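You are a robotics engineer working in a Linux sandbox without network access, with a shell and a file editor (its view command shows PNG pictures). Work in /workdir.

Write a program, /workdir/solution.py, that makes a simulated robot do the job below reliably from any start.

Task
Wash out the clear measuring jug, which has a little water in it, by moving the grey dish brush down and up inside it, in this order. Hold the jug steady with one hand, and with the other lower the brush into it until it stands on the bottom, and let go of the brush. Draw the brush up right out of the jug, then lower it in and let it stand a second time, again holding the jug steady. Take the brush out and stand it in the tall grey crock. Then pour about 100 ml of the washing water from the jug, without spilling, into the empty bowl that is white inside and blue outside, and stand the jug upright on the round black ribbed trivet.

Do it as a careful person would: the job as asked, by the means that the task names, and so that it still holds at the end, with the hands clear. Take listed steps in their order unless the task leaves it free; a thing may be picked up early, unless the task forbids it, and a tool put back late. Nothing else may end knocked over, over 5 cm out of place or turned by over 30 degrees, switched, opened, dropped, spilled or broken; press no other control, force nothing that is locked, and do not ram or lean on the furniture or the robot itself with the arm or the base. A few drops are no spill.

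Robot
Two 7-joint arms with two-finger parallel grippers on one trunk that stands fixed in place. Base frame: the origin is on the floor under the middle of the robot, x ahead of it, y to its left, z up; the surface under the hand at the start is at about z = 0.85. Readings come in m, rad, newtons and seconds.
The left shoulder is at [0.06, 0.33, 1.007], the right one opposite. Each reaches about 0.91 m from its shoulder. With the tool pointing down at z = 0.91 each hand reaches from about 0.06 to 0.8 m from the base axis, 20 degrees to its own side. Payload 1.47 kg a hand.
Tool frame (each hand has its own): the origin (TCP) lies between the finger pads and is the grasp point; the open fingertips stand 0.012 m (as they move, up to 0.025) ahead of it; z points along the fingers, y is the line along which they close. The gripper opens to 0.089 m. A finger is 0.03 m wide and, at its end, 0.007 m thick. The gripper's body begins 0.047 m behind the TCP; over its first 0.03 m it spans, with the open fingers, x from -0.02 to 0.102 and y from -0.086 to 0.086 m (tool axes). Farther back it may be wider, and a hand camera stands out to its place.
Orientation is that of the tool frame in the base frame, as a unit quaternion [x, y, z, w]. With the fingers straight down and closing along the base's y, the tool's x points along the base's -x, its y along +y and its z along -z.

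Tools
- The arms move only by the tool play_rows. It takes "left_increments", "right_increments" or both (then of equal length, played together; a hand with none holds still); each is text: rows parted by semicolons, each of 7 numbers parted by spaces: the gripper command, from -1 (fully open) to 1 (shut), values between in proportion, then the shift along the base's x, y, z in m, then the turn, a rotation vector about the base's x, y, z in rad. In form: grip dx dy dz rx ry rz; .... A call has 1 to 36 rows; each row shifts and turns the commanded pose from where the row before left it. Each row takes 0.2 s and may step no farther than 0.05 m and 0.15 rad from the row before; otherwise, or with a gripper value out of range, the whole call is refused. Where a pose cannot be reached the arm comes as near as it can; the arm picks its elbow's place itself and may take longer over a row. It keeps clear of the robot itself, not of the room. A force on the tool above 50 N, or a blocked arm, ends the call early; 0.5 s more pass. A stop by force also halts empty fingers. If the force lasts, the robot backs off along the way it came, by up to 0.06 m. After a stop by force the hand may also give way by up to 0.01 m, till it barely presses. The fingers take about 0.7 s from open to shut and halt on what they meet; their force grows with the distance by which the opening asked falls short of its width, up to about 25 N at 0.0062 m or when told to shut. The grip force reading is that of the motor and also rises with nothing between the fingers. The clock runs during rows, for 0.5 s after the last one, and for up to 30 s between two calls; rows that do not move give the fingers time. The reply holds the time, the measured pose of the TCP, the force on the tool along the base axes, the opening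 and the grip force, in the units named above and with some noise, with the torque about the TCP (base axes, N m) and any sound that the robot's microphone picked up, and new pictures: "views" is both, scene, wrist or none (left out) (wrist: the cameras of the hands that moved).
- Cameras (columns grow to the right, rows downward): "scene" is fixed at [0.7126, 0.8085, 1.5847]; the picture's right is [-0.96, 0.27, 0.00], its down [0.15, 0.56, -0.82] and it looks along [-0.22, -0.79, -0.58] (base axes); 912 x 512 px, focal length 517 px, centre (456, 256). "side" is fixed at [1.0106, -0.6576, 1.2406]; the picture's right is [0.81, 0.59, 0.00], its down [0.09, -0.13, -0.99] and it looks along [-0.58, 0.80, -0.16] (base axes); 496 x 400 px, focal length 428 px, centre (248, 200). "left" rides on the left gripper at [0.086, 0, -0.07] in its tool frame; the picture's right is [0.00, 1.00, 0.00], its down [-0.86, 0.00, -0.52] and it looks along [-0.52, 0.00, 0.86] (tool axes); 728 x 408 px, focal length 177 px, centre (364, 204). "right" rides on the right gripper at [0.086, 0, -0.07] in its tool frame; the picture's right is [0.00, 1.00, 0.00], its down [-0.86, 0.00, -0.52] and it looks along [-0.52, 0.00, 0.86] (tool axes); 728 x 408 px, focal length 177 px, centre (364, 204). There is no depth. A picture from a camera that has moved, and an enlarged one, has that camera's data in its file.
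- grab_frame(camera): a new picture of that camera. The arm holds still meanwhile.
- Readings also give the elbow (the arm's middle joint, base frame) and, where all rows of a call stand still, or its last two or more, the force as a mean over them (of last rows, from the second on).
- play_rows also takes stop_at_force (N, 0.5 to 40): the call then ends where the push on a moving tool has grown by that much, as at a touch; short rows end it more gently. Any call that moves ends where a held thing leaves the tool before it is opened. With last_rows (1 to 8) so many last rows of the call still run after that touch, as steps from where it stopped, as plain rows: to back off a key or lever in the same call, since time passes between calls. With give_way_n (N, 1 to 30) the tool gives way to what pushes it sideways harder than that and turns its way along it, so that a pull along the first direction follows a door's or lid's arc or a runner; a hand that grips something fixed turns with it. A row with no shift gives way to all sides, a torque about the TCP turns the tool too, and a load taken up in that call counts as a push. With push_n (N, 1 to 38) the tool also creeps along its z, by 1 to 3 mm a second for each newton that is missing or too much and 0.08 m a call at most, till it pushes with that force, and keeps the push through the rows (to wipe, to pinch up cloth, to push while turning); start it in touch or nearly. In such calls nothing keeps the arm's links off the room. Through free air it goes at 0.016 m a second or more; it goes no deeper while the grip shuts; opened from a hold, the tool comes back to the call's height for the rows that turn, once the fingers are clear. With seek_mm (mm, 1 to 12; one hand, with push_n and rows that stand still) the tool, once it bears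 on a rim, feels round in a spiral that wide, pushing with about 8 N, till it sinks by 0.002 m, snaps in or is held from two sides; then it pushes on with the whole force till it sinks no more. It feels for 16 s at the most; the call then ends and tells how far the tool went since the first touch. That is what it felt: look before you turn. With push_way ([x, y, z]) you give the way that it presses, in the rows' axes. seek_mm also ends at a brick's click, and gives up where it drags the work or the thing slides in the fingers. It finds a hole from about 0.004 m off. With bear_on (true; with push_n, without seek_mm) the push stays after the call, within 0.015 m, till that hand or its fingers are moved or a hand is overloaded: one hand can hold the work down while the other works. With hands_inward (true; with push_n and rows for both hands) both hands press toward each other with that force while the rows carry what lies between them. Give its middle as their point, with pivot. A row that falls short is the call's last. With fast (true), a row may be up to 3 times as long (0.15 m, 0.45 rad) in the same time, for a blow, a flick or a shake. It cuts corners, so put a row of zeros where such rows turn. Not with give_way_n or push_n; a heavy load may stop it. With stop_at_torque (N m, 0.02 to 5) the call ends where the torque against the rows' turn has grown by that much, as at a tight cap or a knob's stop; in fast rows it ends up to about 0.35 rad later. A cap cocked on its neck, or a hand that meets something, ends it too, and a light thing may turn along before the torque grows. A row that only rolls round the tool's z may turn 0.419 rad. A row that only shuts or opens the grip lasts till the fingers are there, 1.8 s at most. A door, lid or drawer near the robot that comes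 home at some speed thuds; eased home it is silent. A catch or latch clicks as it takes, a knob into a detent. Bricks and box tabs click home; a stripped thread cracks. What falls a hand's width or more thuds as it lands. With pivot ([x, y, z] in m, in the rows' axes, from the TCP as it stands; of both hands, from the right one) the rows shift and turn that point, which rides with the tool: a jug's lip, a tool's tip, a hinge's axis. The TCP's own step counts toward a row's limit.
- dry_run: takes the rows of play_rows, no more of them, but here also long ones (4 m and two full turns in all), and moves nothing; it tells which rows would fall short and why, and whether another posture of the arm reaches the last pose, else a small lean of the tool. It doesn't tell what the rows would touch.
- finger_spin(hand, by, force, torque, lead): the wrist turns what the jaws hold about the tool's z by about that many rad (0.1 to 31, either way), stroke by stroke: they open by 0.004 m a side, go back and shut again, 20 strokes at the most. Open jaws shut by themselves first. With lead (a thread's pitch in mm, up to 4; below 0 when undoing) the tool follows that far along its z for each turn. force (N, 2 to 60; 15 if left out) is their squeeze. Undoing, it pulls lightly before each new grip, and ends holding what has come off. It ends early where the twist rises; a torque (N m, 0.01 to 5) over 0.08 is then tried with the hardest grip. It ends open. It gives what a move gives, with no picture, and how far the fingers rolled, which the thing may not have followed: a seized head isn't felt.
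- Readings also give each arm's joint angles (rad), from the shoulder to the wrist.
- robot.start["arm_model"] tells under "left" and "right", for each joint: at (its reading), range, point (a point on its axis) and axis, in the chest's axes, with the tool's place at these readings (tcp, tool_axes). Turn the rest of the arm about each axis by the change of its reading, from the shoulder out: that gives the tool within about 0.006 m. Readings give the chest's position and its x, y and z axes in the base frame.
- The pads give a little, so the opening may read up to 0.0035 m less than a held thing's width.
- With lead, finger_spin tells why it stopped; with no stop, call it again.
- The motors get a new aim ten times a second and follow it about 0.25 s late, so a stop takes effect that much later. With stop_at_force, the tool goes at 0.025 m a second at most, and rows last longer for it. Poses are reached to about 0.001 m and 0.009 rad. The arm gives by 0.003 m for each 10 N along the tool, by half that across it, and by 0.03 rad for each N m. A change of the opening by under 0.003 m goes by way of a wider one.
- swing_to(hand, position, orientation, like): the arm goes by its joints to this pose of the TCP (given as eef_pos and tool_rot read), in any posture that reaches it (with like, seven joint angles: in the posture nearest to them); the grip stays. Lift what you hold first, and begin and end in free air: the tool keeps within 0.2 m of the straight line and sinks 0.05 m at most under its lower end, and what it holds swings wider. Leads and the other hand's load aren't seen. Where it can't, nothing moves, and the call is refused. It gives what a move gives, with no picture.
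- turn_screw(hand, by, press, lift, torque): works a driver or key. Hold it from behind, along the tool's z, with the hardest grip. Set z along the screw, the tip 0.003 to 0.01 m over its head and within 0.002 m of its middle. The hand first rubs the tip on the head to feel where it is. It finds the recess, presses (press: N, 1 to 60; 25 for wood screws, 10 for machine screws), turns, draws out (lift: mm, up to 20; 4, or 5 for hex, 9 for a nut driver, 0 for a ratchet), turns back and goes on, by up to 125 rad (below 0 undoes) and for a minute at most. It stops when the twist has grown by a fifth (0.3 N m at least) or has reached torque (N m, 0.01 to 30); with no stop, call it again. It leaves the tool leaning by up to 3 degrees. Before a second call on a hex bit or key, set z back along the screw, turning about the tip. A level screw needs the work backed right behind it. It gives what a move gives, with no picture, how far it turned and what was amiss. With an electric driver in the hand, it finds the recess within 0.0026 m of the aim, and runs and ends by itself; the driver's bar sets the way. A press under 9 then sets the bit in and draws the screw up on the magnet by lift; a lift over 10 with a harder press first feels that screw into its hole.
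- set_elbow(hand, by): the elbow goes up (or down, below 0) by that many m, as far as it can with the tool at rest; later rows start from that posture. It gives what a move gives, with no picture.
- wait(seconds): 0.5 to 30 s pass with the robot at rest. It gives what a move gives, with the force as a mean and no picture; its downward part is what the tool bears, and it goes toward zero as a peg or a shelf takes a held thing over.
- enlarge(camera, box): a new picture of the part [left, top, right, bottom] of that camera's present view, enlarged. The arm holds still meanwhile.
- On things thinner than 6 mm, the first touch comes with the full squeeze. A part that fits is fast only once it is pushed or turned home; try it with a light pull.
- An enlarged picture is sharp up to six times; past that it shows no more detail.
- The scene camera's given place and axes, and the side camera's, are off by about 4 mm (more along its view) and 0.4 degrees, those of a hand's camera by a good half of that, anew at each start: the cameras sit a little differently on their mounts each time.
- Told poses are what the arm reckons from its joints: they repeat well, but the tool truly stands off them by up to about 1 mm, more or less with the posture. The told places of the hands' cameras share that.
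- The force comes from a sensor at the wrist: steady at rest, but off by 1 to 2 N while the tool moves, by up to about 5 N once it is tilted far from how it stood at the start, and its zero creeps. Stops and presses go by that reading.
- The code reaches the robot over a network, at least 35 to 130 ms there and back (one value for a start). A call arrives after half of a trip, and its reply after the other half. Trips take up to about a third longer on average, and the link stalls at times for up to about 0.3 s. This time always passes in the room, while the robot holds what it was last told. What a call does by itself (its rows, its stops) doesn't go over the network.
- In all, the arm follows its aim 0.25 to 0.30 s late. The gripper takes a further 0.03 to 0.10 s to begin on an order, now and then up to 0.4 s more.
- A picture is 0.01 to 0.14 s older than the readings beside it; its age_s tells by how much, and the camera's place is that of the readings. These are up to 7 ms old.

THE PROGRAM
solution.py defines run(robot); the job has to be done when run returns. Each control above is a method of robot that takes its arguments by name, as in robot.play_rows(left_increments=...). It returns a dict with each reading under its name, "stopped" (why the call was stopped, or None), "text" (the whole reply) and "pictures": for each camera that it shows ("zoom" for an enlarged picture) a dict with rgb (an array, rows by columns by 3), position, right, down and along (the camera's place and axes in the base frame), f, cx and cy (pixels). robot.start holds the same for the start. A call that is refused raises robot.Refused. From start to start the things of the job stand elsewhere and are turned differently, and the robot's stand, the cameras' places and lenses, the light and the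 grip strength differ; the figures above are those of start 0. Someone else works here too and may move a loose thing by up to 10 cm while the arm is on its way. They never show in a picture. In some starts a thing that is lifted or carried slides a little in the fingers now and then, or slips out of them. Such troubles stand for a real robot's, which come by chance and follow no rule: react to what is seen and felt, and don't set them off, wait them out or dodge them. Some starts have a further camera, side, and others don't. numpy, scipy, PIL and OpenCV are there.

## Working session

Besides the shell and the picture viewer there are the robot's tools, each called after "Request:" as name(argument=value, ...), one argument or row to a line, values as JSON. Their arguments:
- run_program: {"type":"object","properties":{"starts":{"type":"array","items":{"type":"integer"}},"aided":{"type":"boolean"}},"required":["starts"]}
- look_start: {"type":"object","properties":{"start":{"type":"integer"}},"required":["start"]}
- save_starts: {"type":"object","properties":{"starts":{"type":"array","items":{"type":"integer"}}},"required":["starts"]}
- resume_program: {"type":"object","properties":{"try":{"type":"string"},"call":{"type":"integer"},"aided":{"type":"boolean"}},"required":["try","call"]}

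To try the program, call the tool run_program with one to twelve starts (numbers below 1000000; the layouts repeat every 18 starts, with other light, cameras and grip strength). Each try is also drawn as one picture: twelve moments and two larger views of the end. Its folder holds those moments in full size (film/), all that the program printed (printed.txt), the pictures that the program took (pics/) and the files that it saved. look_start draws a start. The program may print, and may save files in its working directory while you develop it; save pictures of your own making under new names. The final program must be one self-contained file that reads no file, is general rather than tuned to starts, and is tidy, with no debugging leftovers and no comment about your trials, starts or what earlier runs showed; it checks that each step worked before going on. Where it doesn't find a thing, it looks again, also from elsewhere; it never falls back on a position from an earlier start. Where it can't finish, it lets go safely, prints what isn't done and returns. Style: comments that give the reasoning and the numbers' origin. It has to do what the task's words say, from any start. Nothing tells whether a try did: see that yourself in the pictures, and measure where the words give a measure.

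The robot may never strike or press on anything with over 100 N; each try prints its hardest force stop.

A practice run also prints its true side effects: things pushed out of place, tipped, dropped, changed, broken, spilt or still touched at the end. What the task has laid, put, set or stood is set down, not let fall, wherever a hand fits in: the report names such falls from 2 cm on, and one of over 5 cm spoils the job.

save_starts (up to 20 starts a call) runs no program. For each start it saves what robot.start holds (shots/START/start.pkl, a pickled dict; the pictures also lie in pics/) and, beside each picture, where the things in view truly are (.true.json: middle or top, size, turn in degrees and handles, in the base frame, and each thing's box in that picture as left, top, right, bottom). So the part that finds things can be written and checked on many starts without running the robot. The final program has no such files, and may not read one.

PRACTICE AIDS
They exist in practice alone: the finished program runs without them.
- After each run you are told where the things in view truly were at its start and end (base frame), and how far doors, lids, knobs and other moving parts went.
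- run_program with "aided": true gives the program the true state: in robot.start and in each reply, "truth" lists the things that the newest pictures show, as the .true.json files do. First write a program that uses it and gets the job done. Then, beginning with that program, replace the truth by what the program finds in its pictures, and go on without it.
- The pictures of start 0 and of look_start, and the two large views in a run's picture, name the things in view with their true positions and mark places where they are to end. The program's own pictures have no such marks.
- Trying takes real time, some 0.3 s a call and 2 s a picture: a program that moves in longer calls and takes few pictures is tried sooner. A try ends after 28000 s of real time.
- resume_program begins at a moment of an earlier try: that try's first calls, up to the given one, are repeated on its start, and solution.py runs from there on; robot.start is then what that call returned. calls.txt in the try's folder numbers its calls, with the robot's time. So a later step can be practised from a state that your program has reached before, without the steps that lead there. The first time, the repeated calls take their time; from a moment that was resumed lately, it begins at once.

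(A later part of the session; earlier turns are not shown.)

View /tmp/m1.png

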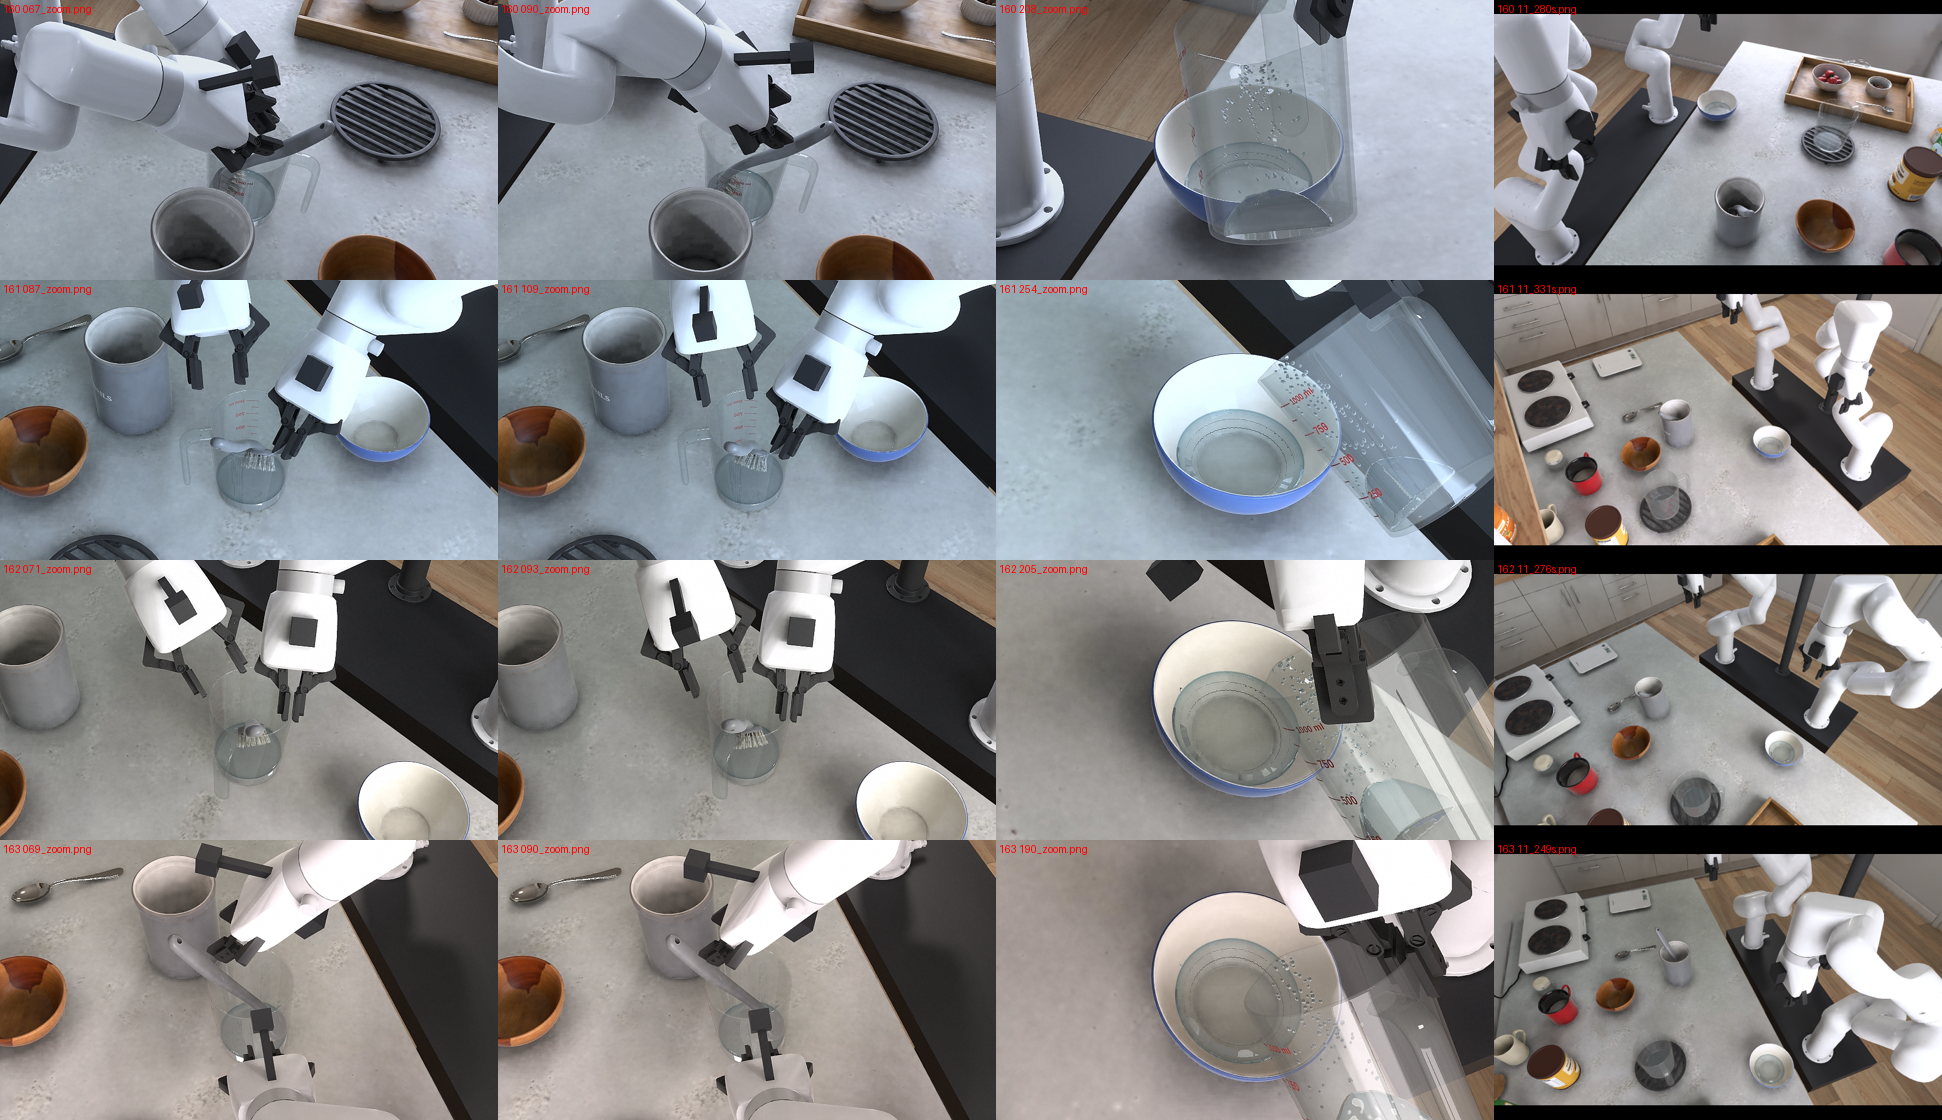

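View /tmp/m2.png

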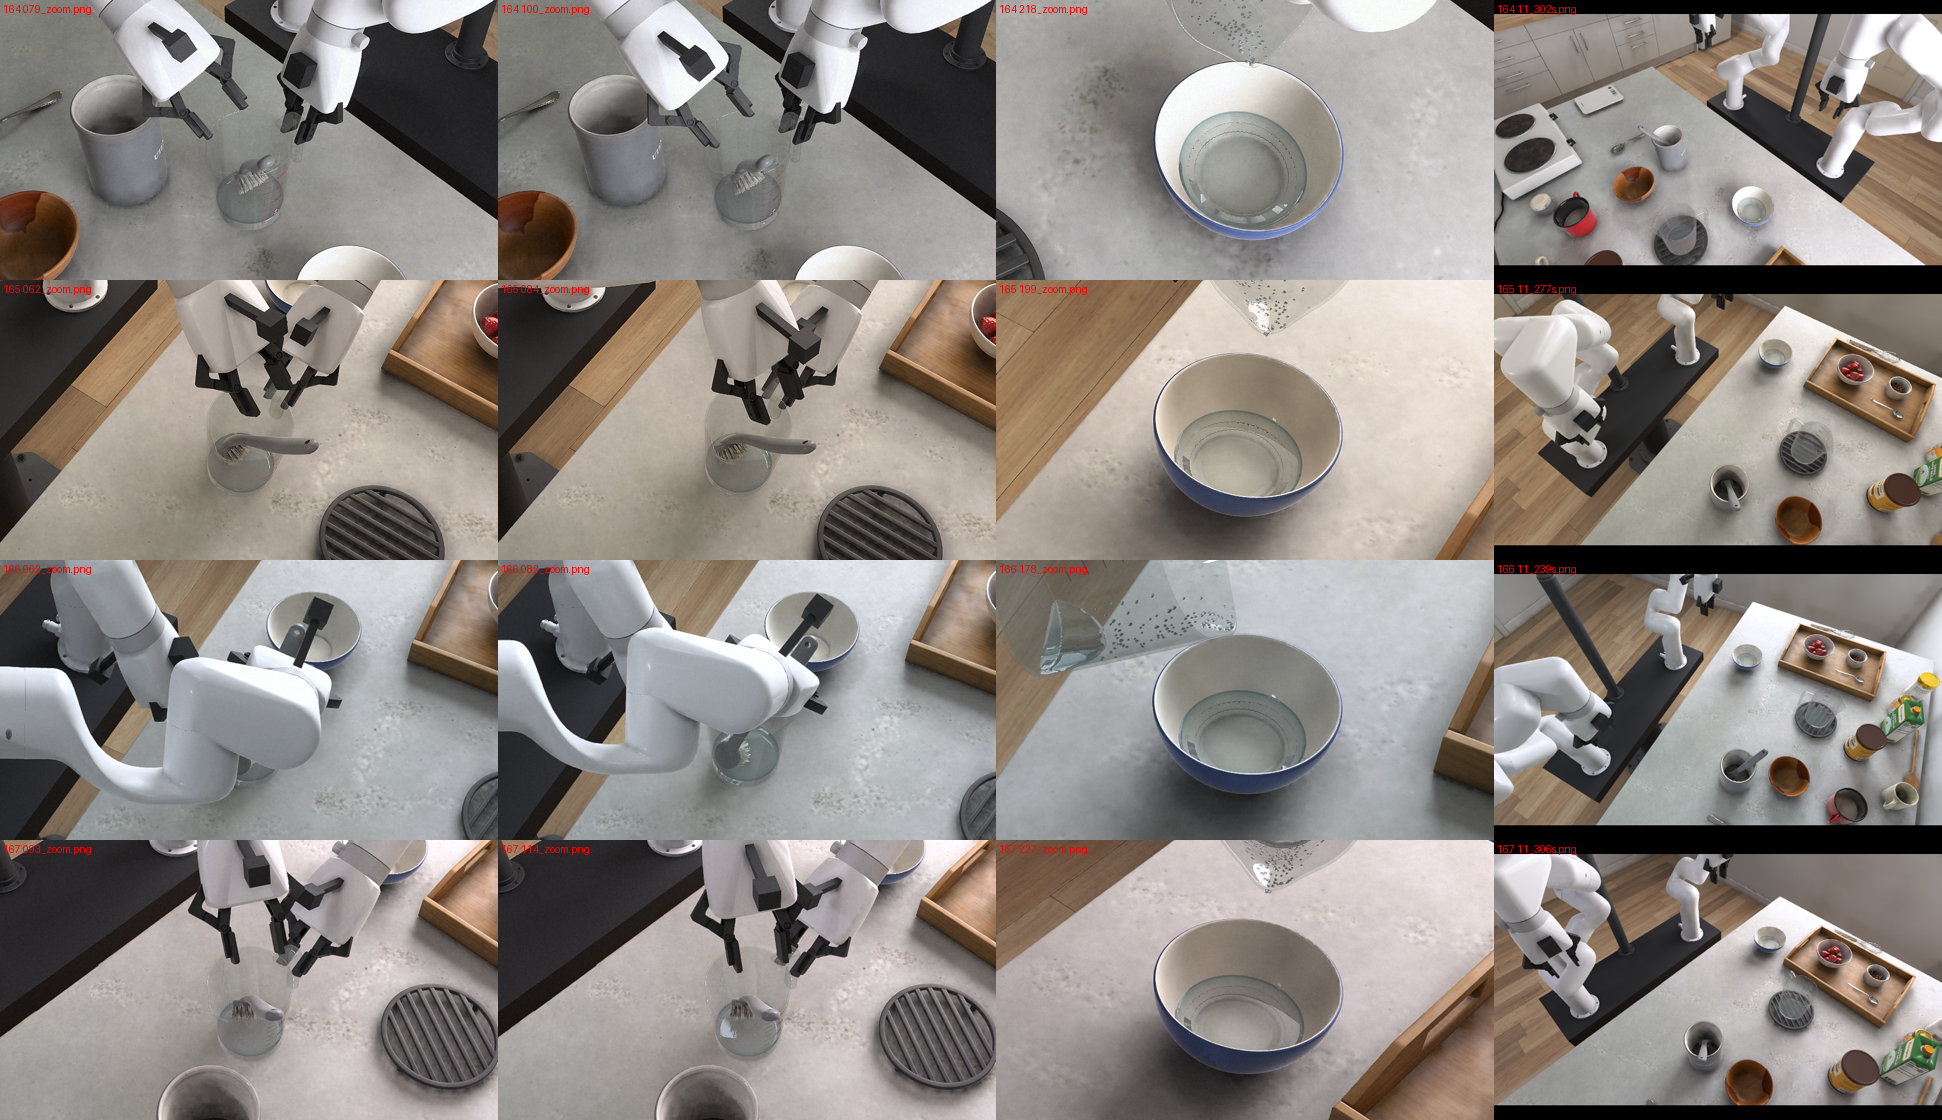

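View /tmp/m3.png

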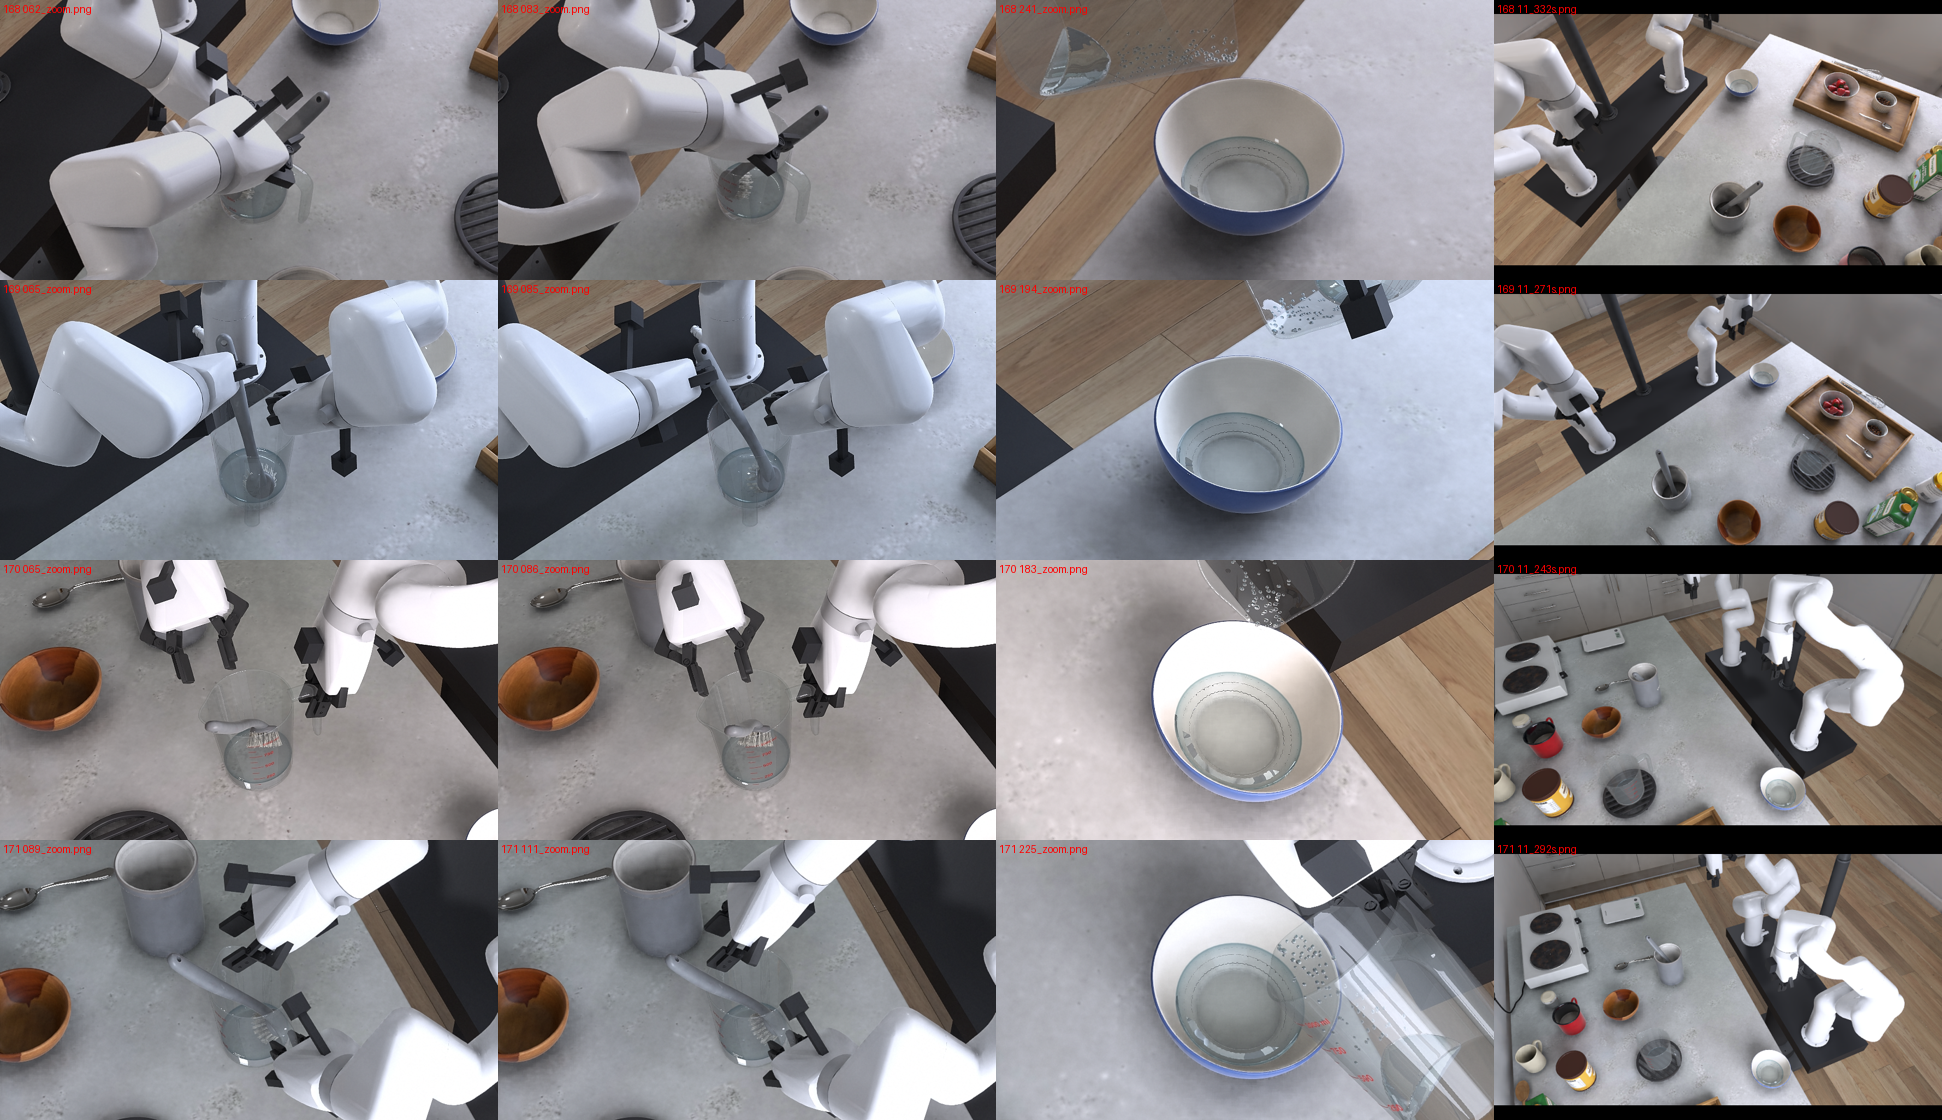

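```bash
cd /workdir; python3 - <<'EOF'
from PIL import Image, ImageDraw
import glob
sets=[('166',(62,83)),('168',(62,83)),('169',(65,85)),('160',(67,90))]
o=Image.new('RGB',(4*500,4*280))
for r,(s,ns) in enumerate(sets):
    x=0
    for n in ns:
        for k in (1,2):
            f=glob.glob(f'runs/031_start{s}/pics/{n+k:03d}_*.png')[0]
            im=Image.open(f).convert('RGB').resize((500,280)); ImageDraw.Draw(im).text((3,3),s+' '+f[-14:],fill=(255,0,0))
            o.paste(im,(x,280*r)); x+=500
o.save('/tmp/m4.png')
EOF
cat runs/031_start161/printed.txt runs/031_start167/printed.txt runs/031_start168/printed.txt runs/031_start171/printed.txt; sed -n 1,50p runs/031_start161/calls.txt | tr '\n' ';'; ls runs/031_start161/pics/*.png | head -40 | xargs -n1 basename | tr '\n' ' '
```

```text
Trying to stand the brush in the jug: the right hand missed the brush.
Done: the bowl holds about 94 ml.
Trying to stand the brush in the jug: the brush slipped out of the right hand.
Done: the bowl holds about 100 ml.
Trying to pour 100 ml into the bowl: the jug slid in the fingers.
Done: the bowl holds about 97 ml.
Trying to stand the brush in the jug: the brush has been moved.
Done: the bowl holds about 101 ml.
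1 0.1 s grab_frame;2 0.1 s grab_frame;3 0.2 s grab_frame;4 9.9 s enlarge;5 10.0 s enlarge;6 10.1 s enlarge;7 12.8 s play_rows;8 14.2 s play_rows;9 15.6 s swing_to;10 17.0 s swing_to;11 18.5 s swing_to;12 18.5 s enlarge;13 18.7 s enlarge;14 18.8 s enlarge;15 20.8 s play_rows;16 25.4 s play_rows;17 25.4 s enlarge;18 25.5 s grab_frame;19 28.0 s play_rows;20 29.4 s play_rows;21 30.7 s play_rows;22 32.1 s swing_to;23 33.3 s swing_to;24 34.4 s swing_to;25 35.5 s swing_to;26 37.1 s play_rows;27 38.7 s play_rows;28 38.8 s enlarge;29 38.8 s enlarge;30 38.9 s enlarge;31 41.3 s play_rows;32 42.7 s swing_to;33 44.2 s swing_to;34 45.5 s swing_to;35 45.6 s enlarge;36 45.6 s enlarge;37 45.7 s enlarge;38 47.7 s play_rows;39 52.3 s play_rows;40 52.4 s enlarge;41 52.5 s grab_frame;42 54.6 s play_rows;43 56.4 s play_rows;44 56.5 s enlarge;45 58.4 s play_rows;46 61.2 s swing_to;47 62.5 s swing_to;48 63.7 s swing_to;49 63.8 s enlarge;50 63.9 s grab_frame;000_left.png 000_right.png 000_scene.png 000_side.png 001_scene.png 002_left.png 003_right.png 004_zoom.png 006_zoom.png 007_zoom.png 014_zoom.png 015_zoom.png 016_zoom.png 020_zoom.png 021_right.png 034_zoom.png 035_zoom.png 036_zoom.png 042_zoom.png 043_zoom.png 044_zoom.png 048_zoom.png 049_right.png 052_zoom.png 059_zoom.png 060_left.png 065_zoom.png 066_left.png 076_zoom.png 077_right.png 087_zoom.png 088_left.png 089_zoom.png 098_zoom.png 099_right.png 109_zoom.png 110_left.png 111_zoom.png 123_zoom.png 124_zoom.png Traceback (most recent call last):
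  File "<stdin>", line 9, in <module>
IndexError: list index out of range
```

View /tmp/m4.png

```text
The path /tmp/m4.png does not exist. Please provide a valid path.
```

```bash
cd /workdir; python3 - <<'EOF'
from PIL import Image, ImageDraw
import glob,os
sets=[('166',(62,83)),('168',(62,83)),('169',(65,85)),('160',(67,90))]
o=Image.new('RGB',(4*500,4*280))
for r,(s,_) in enumerate(sets):
    d=f'runs/031_start{s}'
    calls=[c for c in (l.split() for l in open(d+'/calls.txt')) if len(c)>3 and c[0].isdigit()]
    pics=[p for p in sorted(glob.glob(d+'/pics/*.png')) if not os.path.basename(p).startswith('000')]
    idx=[i for i,c in enumerate(calls) if c[3] in('enlarge','grab_frame')]
    at=dict(zip(idx,pics))
    waits=[i for i,c in enumerate(calls) if c[3]=='wait'][:2]
    x=0
    for w in waits:
        for k in (1,2):
            f=[at[i] for i in idx if i>w][k]
            im=Image.open(f).convert('RGB').resize((500,280)); ImageDraw.Draw(im).text((3,3),s+' '+f[-14:],fill=(255,0,0))
            o.paste(im,(x,280*r)); x+=500
o.save('/tmp/m4.png')
fs=['014_zoom','015_zoom','016_zoom','020_zoom','021_right','034_zoom','035_zoom','036_zoom']
o=Image.new('RGB',(4*500,2*280))
for k,f in enumerate(fs):
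    im=Image.open(f'runs/031_start161/pics/{f}.png').convert('RGB').resize((500,280)); ImageDraw.Draw(im).text((3,3),f,fill=(255,0,0))
    o.paste(im,(500*(k%4),280*(k//4)))
o.save('/tmp/m5.png')
EOF
```

```text
(no output)
```

View /tmp/m4.png

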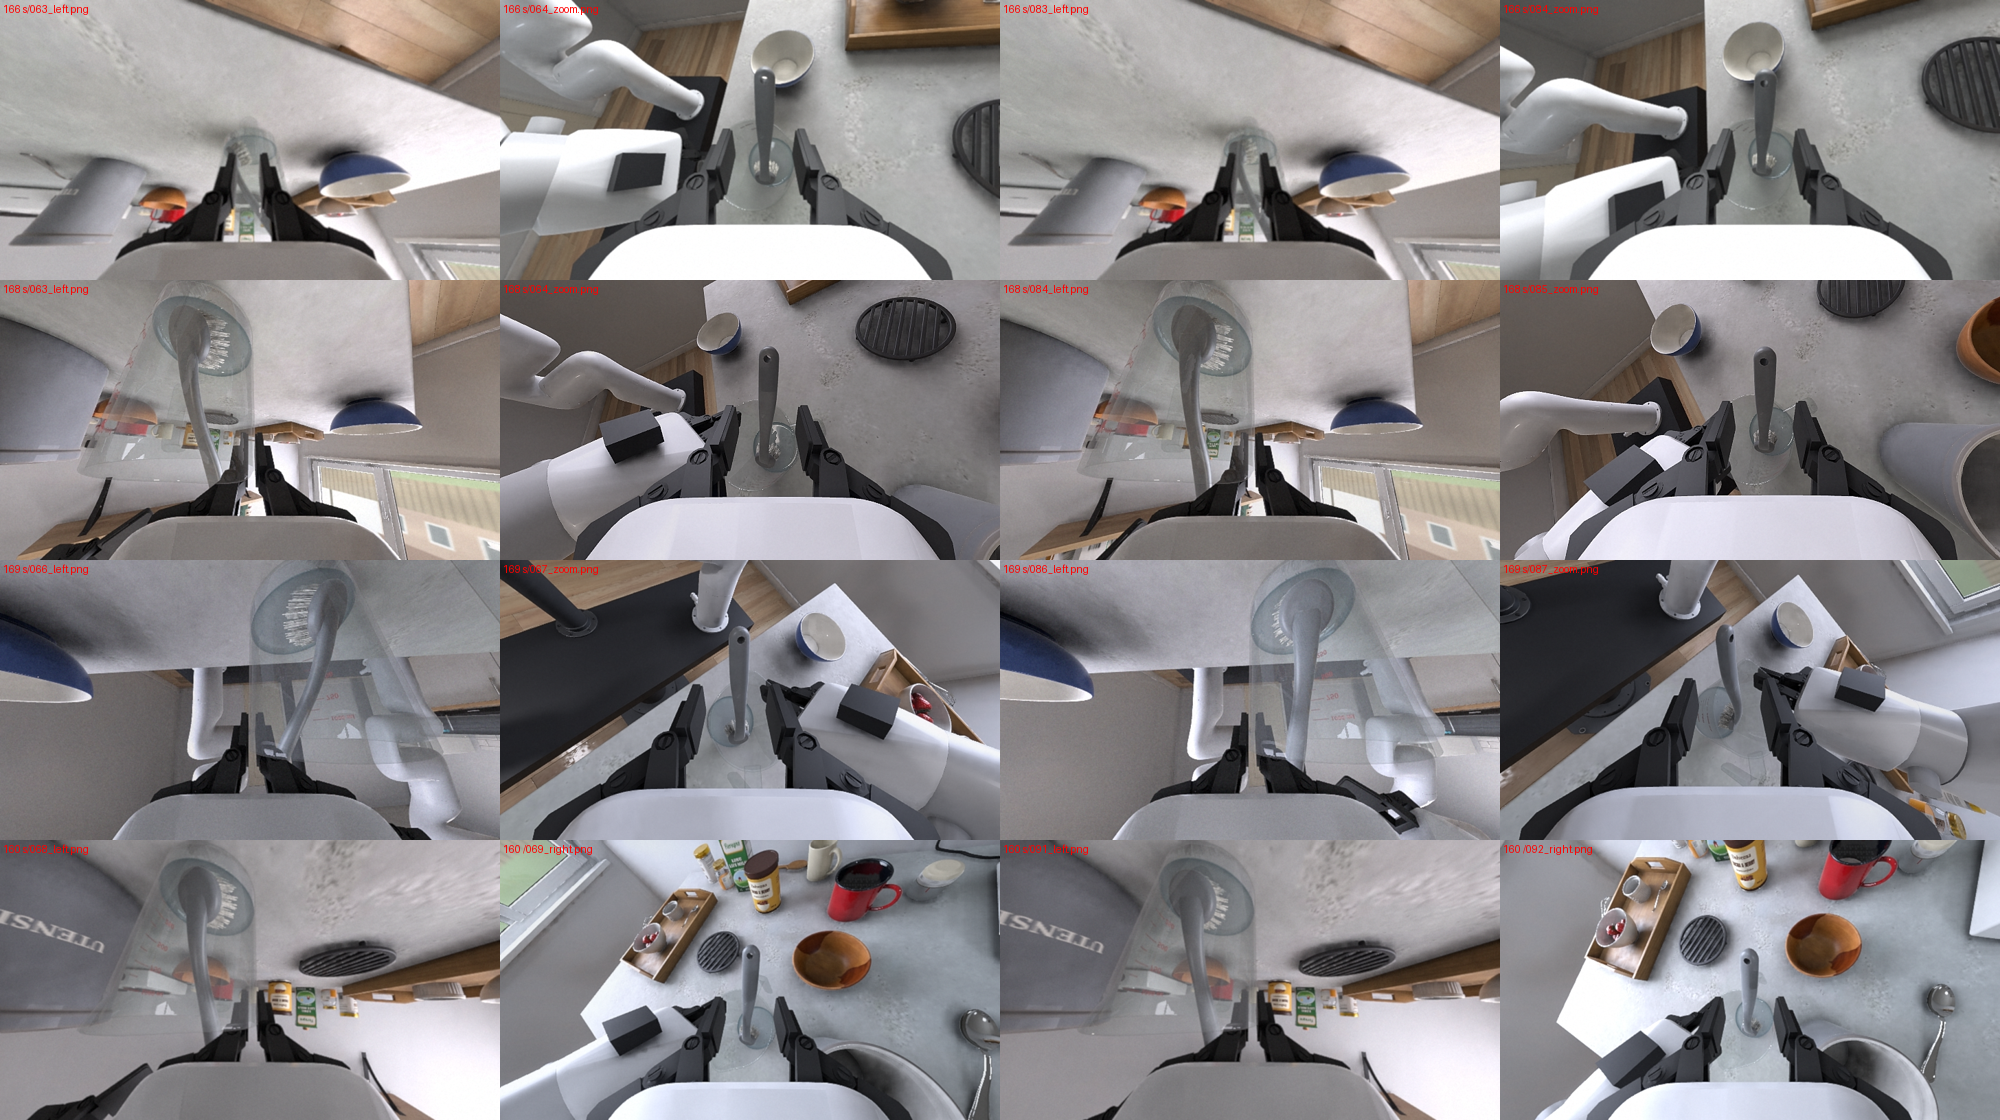

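View /tmp/m5.png

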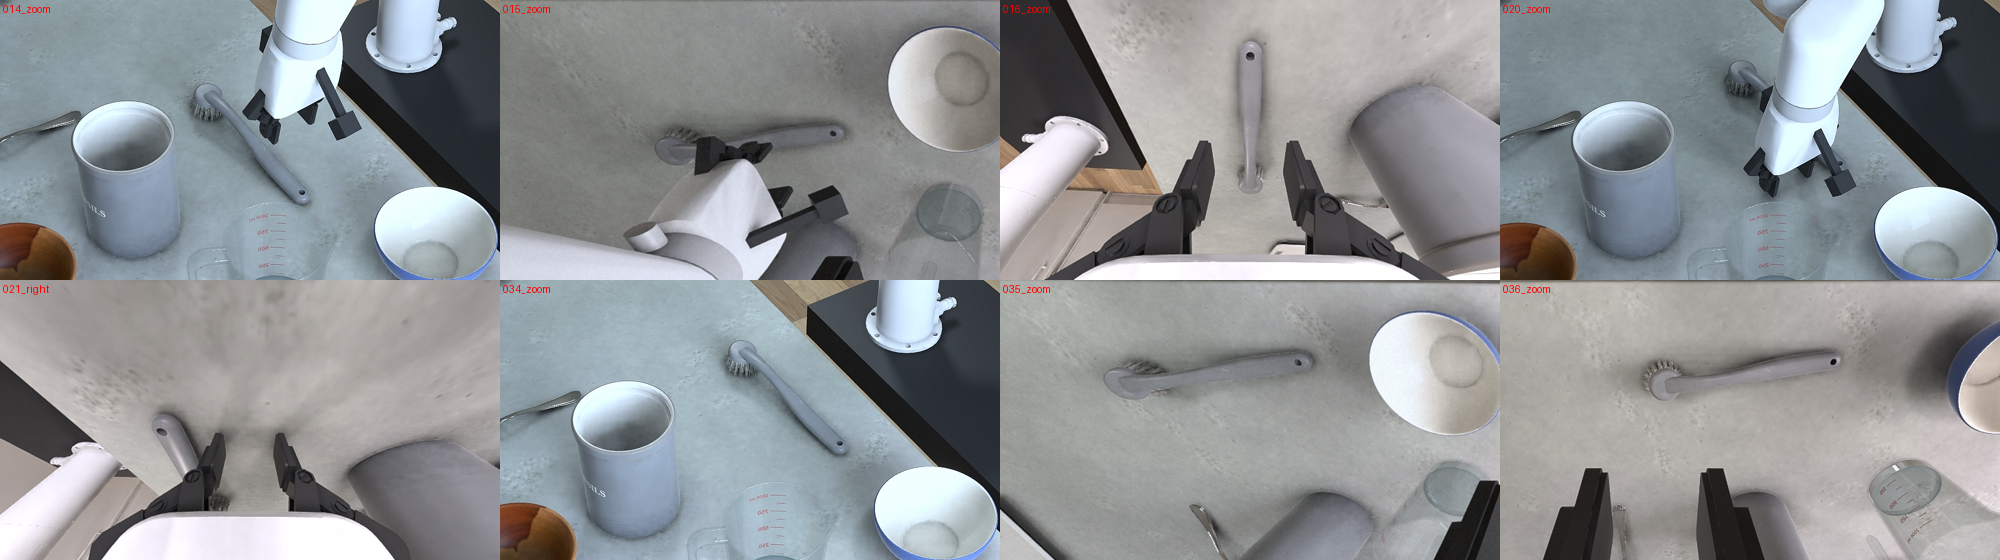

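```bash
cd /workdir; cmp solution.py dev/final_v1.py && echo same; ls runs | sed 's/.*start//' | sort -n | uniq | tail -5
```

```text
same
167
168
169
170
171
```

Request:
run_program(
  starts=[172,173,174,175,176,177,178,179,180,181,182,183],
)

```text
start 172: the program ran to its end; ended at 256 s after 196 calls; force stops 0; side effects: none; picture: runs/032_start172/film.png
truly, at the start (base frame, m): measuring jug middle [0.45, -0.034, 0.922], turned 174.0 degrees; dish brush middle [0.352, -0.261, 0.87], turned 112.0 degrees; utensil crock middle [0.674, -0.144, 0.93], turned 86.0 degrees; cereal bowl middle [0.442, 0.176, 0.884], turned -163.0 degrees; trivet top [0.718, 0.253, 0.868], turned 23.0 degrees
truly, at the end (base frame, m): measuring jug middle [0.704, 0.255, 0.94], turned -180.0 degrees; dish brush middle [0.686, -0.127, 0.975], turned -119.0 degrees; utensil crock middle [0.674, -0.144, 0.93], turned 86.0 degrees; cereal bowl middle [0.442, 0.176, 0.884], turned -163.0 degrees; trivet top [0.718, 0.253, 0.868], turned 23.0 degrees
Done: the bowl holds about 105 ml.

start 173: the program ran to its end; ended at 255 s after 185 calls; force stops 0; side effects: none; picture: runs/032_start173/film.png
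truly, at the start (base frame, m): measuring jug middle [0.46, 0.053, 0.922], turned -146.0 degrees; dish brush middle [0.361, -0.311, 0.87], turned -177.0 degrees; utensil crock middle [0.54, -0.124, 0.93], turned 89.0 degrees; cereal bowl middle [0.262, 0.264, 0.884], turned 10.0 degrees; trivet top [0.751, 0.22, 0.868], turned 108.0 degrees
truly, at the end (base frame, m): measuring jug middle [0.737, 0.213, 0.94], turned -149.0 degrees; dish brush middle [0.56, -0.136, 0.977], turned 149.0 degrees; utensil crock middle [0.54, -0.124, 0.93], turned 89.0 degrees; cereal bowl middle [0.262, 0.264, 0.884], turned 10.0 degrees; trivet top [0.751, 0.22, 0.868], turned 108.0 degrees
truly, parts that move: left hot plate heat dial turns from 210 (shut) to 0 (open) degrees: 210 at the start, 210 to 210 on the way, 210 at the end
Done: the bowl holds about 94 ml.

start 174: the program ran to its end; ended at 394 s after 289 calls; force stops 0; side effects: none; picture: runs/032_start174/film.png
truly, at the start (base frame, m): measuring jug middle [0.642, 0.051, 0.922], turned -15.0 degrees; dish brush middle [0.411, -0.014, 0.87], turned -80.0 degrees; utensil crock middle [0.645, -0.188, 0.93], turned 162.0 degrees; cereal bowl middle [0.579, 0.326, 0.884], turned 91.0 degrees; trivet top [0.857, 0.166, 0.868], turned 83.0 degrees
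truly, at the end (base frame, m): measuring jug middle [0.846, 0.173, 0.94], turned 153.0 degrees; dish brush middle [0.655, -0.209, 0.977], turned 119.0 degrees; utensil crock middle [0.645, -0.188, 0.93], turned 162.0 degrees; cereal bowl middle [0.579, 0.326, 0.884], turned 91.0 degrees; trivet top [0.857, 0.166, 0.868], turned 83.0 degrees
truly, parts that move: left hot plate heat dial turns from 210 (shut) to 0 (open) degrees: 210 at the start, 210 to 210 on the way, 210 at the end; right hot plate heat dial turns from 210 (shut) to 0 (open) degrees: 210 at the start, 210 to 210 on the way, 210 at the end
Trying to stand the brush in the crock: the brush slipped out of the right hand.
Trying to stand the brush in the crock: the right hand cannot get to the brush.
Trying to pour 100 ml into the bowl: the jug slid in the fingers.
Done: the bowl holds about 98 ml.

start 175: the program ran to its end; ended at 257 s after 185 calls; force stops 0; side effects: none; picture: runs/032_start175/film.png
truly, at the start (base frame, m): measuring jug middle [0.55, 0.015, 0.922], turned 90.0 degrees; dish brush middle [0.5, -0.129, 0.87], turned 3.0 degrees; utensil crock middle [0.584, -0.292, 0.93], turned -80.0 degrees; cereal bowl middle [0.399, 0.385, 0.884], turned 40.0 degrees; trivet top [0.854, 0.147, 0.868], turned -19.0 degrees
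truly, at the end (base frame, m): measuring jug middle [0.839, 0.15, 0.94], turned 165.0 degrees; dish brush middle [0.591, -0.315, 0.977], turned 104.0 degrees; utensil crock middle [0.584, -0.292, 0.93], turned -80.0 degrees; cereal bowl middle [0.399, 0.385, 0.884], turned 40.0 degrees; trivet top [0.854, 0.147, 0.868], turned -19.0 degrees
truly, parts that move: left hot plate heat dial turns from 210 (shut) to 0 (open) degrees: 210 at the start, 210 to 210 on the way, 210 at the end
Done: the bowl holds about 94 ml.

start 176: the program ran to its end; ended at 288 s after 216 calls; force stops 0; side effects: none; picture: runs/032_start176/film.png
truly, at the start (base frame, m): measuring jug middle [0.471, 0.174, 0.922], turned -114.0 degrees; dish brush middle [0.439, -0.155, 0.87], turned 118.0 degrees; utensil crock middle [0.628, -0.238, 0.93], turned 103.0 degrees; cereal bowl middle [0.406, 0.489, 0.884], turned -149.0 degrees; trivet top [0.897, 0.194, 0.868], turned -83.0 degrees
truly, at the end (base frame, m): measuring jug middle [0.861, 0.206, 0.94], turned 151.0 degrees; dish brush middle [0.634, -0.26, 0.977], turned 107.0 degrees; utensil crock middle [0.628, -0.238, 0.93], turned 103.0 degrees; cereal bowl middle [0.406, 0.489, 0.884], turned -149.0 degrees; trivet top [0.897, 0.194, 0.868], turned -83.0 degrees
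truly, parts that move: left hot plate heat dial turns from 210 (shut) to 0 (open) degrees: 210 at the start, 210 to 210 on the way, 210 at the end
Done: the bowl holds about 94 ml.

start 177: the program ran to its end; ended at 303 s after 234 calls; force stops 0; side effects: none; picture: runs/032_start177/film.png
truly, at the start (base frame, m): measuring jug middle [0.546, -0.023, 0.922], turned 88.0 degrees; dish brush middle [0.332, -0.072, 0.87], turned -59.0 degrees; utensil crock middle [0.606, -0.271, 0.93], turned -69.0 degrees; cereal bowl middle [0.32, 0.183, 0.884], turned 55.0 degrees; trivet top [0.586, 0.213, 0.868], turned -175.0 degrees; trivet middle [0.586, 0.213, 0.859], turned -175.0 degrees
truly, at the end (base frame, m): measuring jug middle [0.582, 0.228, 0.94], turned 104.0 degrees; dish brush middle [0.616, -0.289, 0.975], turned 119.0 degrees; utensil crock middle [0.606, -0.271, 0.93], turned -69.0 degrees; cereal bowl middle [0.32, 0.183, 0.884], turned 55.0 degrees; trivet top [0.586, 0.213, 0.868], turned -175.0 degrees
truly, parts that move: left hot plate heat dial turns from 210 (shut) to 0 (open) degrees: 210 at the start, 210 to 210 on the way, 210 at the end
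Trying to stand the brush in the jug: the brush slipped out of the right hand.
Done: the bowl holds about 96 ml.

start 178: the program ran to its end; ended at 307 s after 233 calls; force stops 0; side effects: none; picture: runs/032_start178/film.png
truly, at the start (base frame, m): measuring jug middle [0.585, 0.048, 0.922], turned 2.0 degrees; dish brush middle [0.36, -0.095, 0.87], turned 78.0 degrees; utensil crock middle [0.561, -0.12, 0.93], turned -148.0 degrees; cereal bowl middle [0.327, 0.3, 0.884], turned -128.0 degrees; trivet top [0.743, 0.298, 0.868], turned -16.0 degrees
truly, at the end (base frame, m): measuring jug middle [0.754, 0.307, 0.94], turned 45.0 degrees; dish brush middle [0.573, -0.139, 0.977], turned 122.0 degrees; utensil crock middle [0.561, -0.12, 0.93], turned -148.0 degrees; cereal bowl middle [0.327, 0.3, 0.884], turned -128.0 degrees; trivet top [0.743, 0.298, 0.868], turned -16.0 degrees
truly, parts that move: left hot plate heat dial turns from 210 (shut) to 0 (open) degrees: 210 at the start, 210 to 210 on the way, 210 at the end
Trying to stand the brush in the jug: the brush has been moved.
Done: the bowl holds about 96 ml.

start 179: the program ran to its end; ended at 276 s after 204 calls; force stops 0; side effects: none; picture: runs/032_start179/film.png
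truly, at the start (base frame, m): measuring jug middle [0.592, 0.079, 0.922], turned -22.0 degrees; dish brush middle [0.456, -0.174, 0.87], turned -85.0 degrees; utensil crock middle [0.652, -0.138, 0.93], turned 90.0 degrees; cereal bowl middle [0.372, 0.121, 0.884], turned 95.0 degrees; trivet top [0.847, 0.139, 0.868], turned 114.0 degrees
truly, at the end (base frame, m): measuring jug middle [0.831, 0.142, 0.94], turned 164.0 degrees; dish brush middle [0.674, -0.147, 0.977], turned 166.0 degrees; utensil crock middle [0.652, -0.138, 0.93], turned 90.0 degrees; cereal bowl middle [0.372, 0.121, 0.884], turned 95.0 degrees; trivet top [0.847, 0.139, 0.868], turned 114.0 degrees
truly, parts that move: left hot plate heat dial turns from 210 (shut) to 0 (open) degrees: 210 at the start, 210 to 210 on the way, 210 at the end; dial turns from 0 (shut) to 355 (open) degrees: 0 at the start, 0 to 0 on the way, 0 at the end
Done: the bowl holds about 94 ml.

start 180: the program ran to its end; ended at 267 s after 201 calls; force stops 0; side effects: none; picture: runs/032_start180/film.png
truly, at the start (base frame, m): measuring jug middle [0.5, 0.108, 0.922], turned 22.0 degrees; dish brush middle [0.36, -0.149, 0.87], turned 95.0 degrees; utensil crock middle [0.647, -0.206, 0.93], turned -36.0 degrees; cereal bowl middle [0.415, 0.343, 0.884], turned 108.0 degrees; trivet top [0.791, 0.246, 0.868], turned 66.0 degrees
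truly, at the end (base frame, m): measuring jug middle [0.766, 0.24, 0.94], turned -165.0 degrees; dish brush middle [0.655, -0.185, 0.976], turned -105.0 degrees; utensil crock middle [0.647, -0.206, 0.93], turned -36.0 degrees; cereal bowl middle [0.415, 0.343, 0.884], turned 108.0 degrees; trivet top [0.791, 0.246, 0.868], turned 66.0 degrees
Done: the bowl holds about 100 ml.

start 181: the program ran to its end; ended at 271 s after 206 calls; force stops 0; side effects: none; picture: runs/032_start181/film.png
truly, at the start (base frame, m): measuring jug middle [0.457, 0.065, 0.922], turned 82.0 degrees; dish brush middle [0.323, 0.018, 0.87], turned -96.0 degrees; utensil crock middle [0.511, -0.145, 0.93], turned 20.0 degrees; cereal bowl middle [0.323, 0.373, 0.884], turned -87.0 degrees; trivet top [0.675, 0.228, 0.868], turned 50.0 degrees
truly, at the end (base frame, m): measuring jug middle [0.668, 0.24, 0.94], turned 120.0 degrees; dish brush middle [0.522, -0.165, 0.976], turned 119.0 degrees; utensil crock middle [0.511, -0.145, 0.93], turned 20.0 degrees; cereal bowl middle [0.323, 0.373, 0.884], turned -87.0 degrees; trivet top [0.675, 0.228, 0.868], turned 50.0 degrees
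Done: the bowl holds about 97 ml.

start 182: the program ran to its end; ended at 280 s after 206 calls; force stops 0; side effects: none; picture: runs/032_start182/film.png
truly, at the start (base frame, m): measuring jug middle [0.521, 0.037, 0.922], turned 179.0 degrees; dish brush middle [0.441, -0.163, 0.87], turned -111.0 degrees; utensil crock middle [0.639, -0.131, 0.93], turned -130.0 degrees; cereal bowl middle [0.567, 0.266, 0.884], turned 81.0 degrees; trivet top [0.821, 0.179, 0.868], turned 164.0 degrees
truly, at the end (base frame, m): measuring jug middle [0.806, 0.182, 0.94], turned 164.0 degrees; dish brush middle [0.655, -0.145, 0.976], turned 151.0 degrees; utensil crock middle [0.639, -0.131, 0.93], turned -130.0 degrees; cereal bowl middle [0.567, 0.266, 0.884], turned 81.0 degrees; trivet top [0.821, 0.179, 0.868], turned 164.0 degrees
truly, parts that move: left hot plate heat dial turns from 210 (shut) to 0 (open) degrees: 210 at the start, 210 to 210 on the way, 210 at the end
Done: the bowl holds about 95 ml.

start 183: the program ran to its end; ended at 254 s after 188 calls; force stops 0; side effects: none; picture: runs/032_start183/film.png
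truly, at the start (base frame, m): measuring jug middle [0.553, 0.144, 0.922], turned 89.0 degrees; dish brush middle [0.403, -0.129, 0.87], turned -77.0 degrees; utensil crock middle [0.639, -0.154, 0.93], turned 158.0 degrees; cereal bowl middle [0.467, 0.468, 0.884], turned 23.0 degrees; trivet top [0.787, 0.141, 0.868], turned -179.0 degrees
truly, at the end (base frame, m): measuring jug middle [0.773, 0.146, 0.94], turned 166.0 degrees; dish brush middle [0.652, -0.172, 0.976], turned 120.0 degrees; utensil crock middle [0.639, -0.154, 0.93], turned 158.0 degrees; cereal bowl middle [0.467, 0.468, 0.884], turned 23.0 degrees; trivet top [0.787, 0.141, 0.868], turned -179.0 degrees
Done: the bowl holds about 95 ml.
```

```bash
cd /workdir; python3 dev/mont.py /tmp/m1.png runs/032_start17{2,3,4,5}; python3 dev/mont.py /tmp/m2.png runs/032_start17{6,7,8,9}; python3 dev/mont.py /tmp/m3.png runs/032_start18{0,1,2,3}
```

```text
runs/032_start172 94 94
runs/032_start173 87 87
runs/032_start174 122 122
runs/032_start175 83 83
(1942, 1120)
runs/032_start176 106 106
runs/032_start177 115 115
runs/032_start178 110 110
runs/032_start179 94 94
(1942, 1120)
runs/032_start180 95 95
runs/032_start181 98 98
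runs/032_start182 100 100
runs/032_start183 87 87
(1942, 1120)
```

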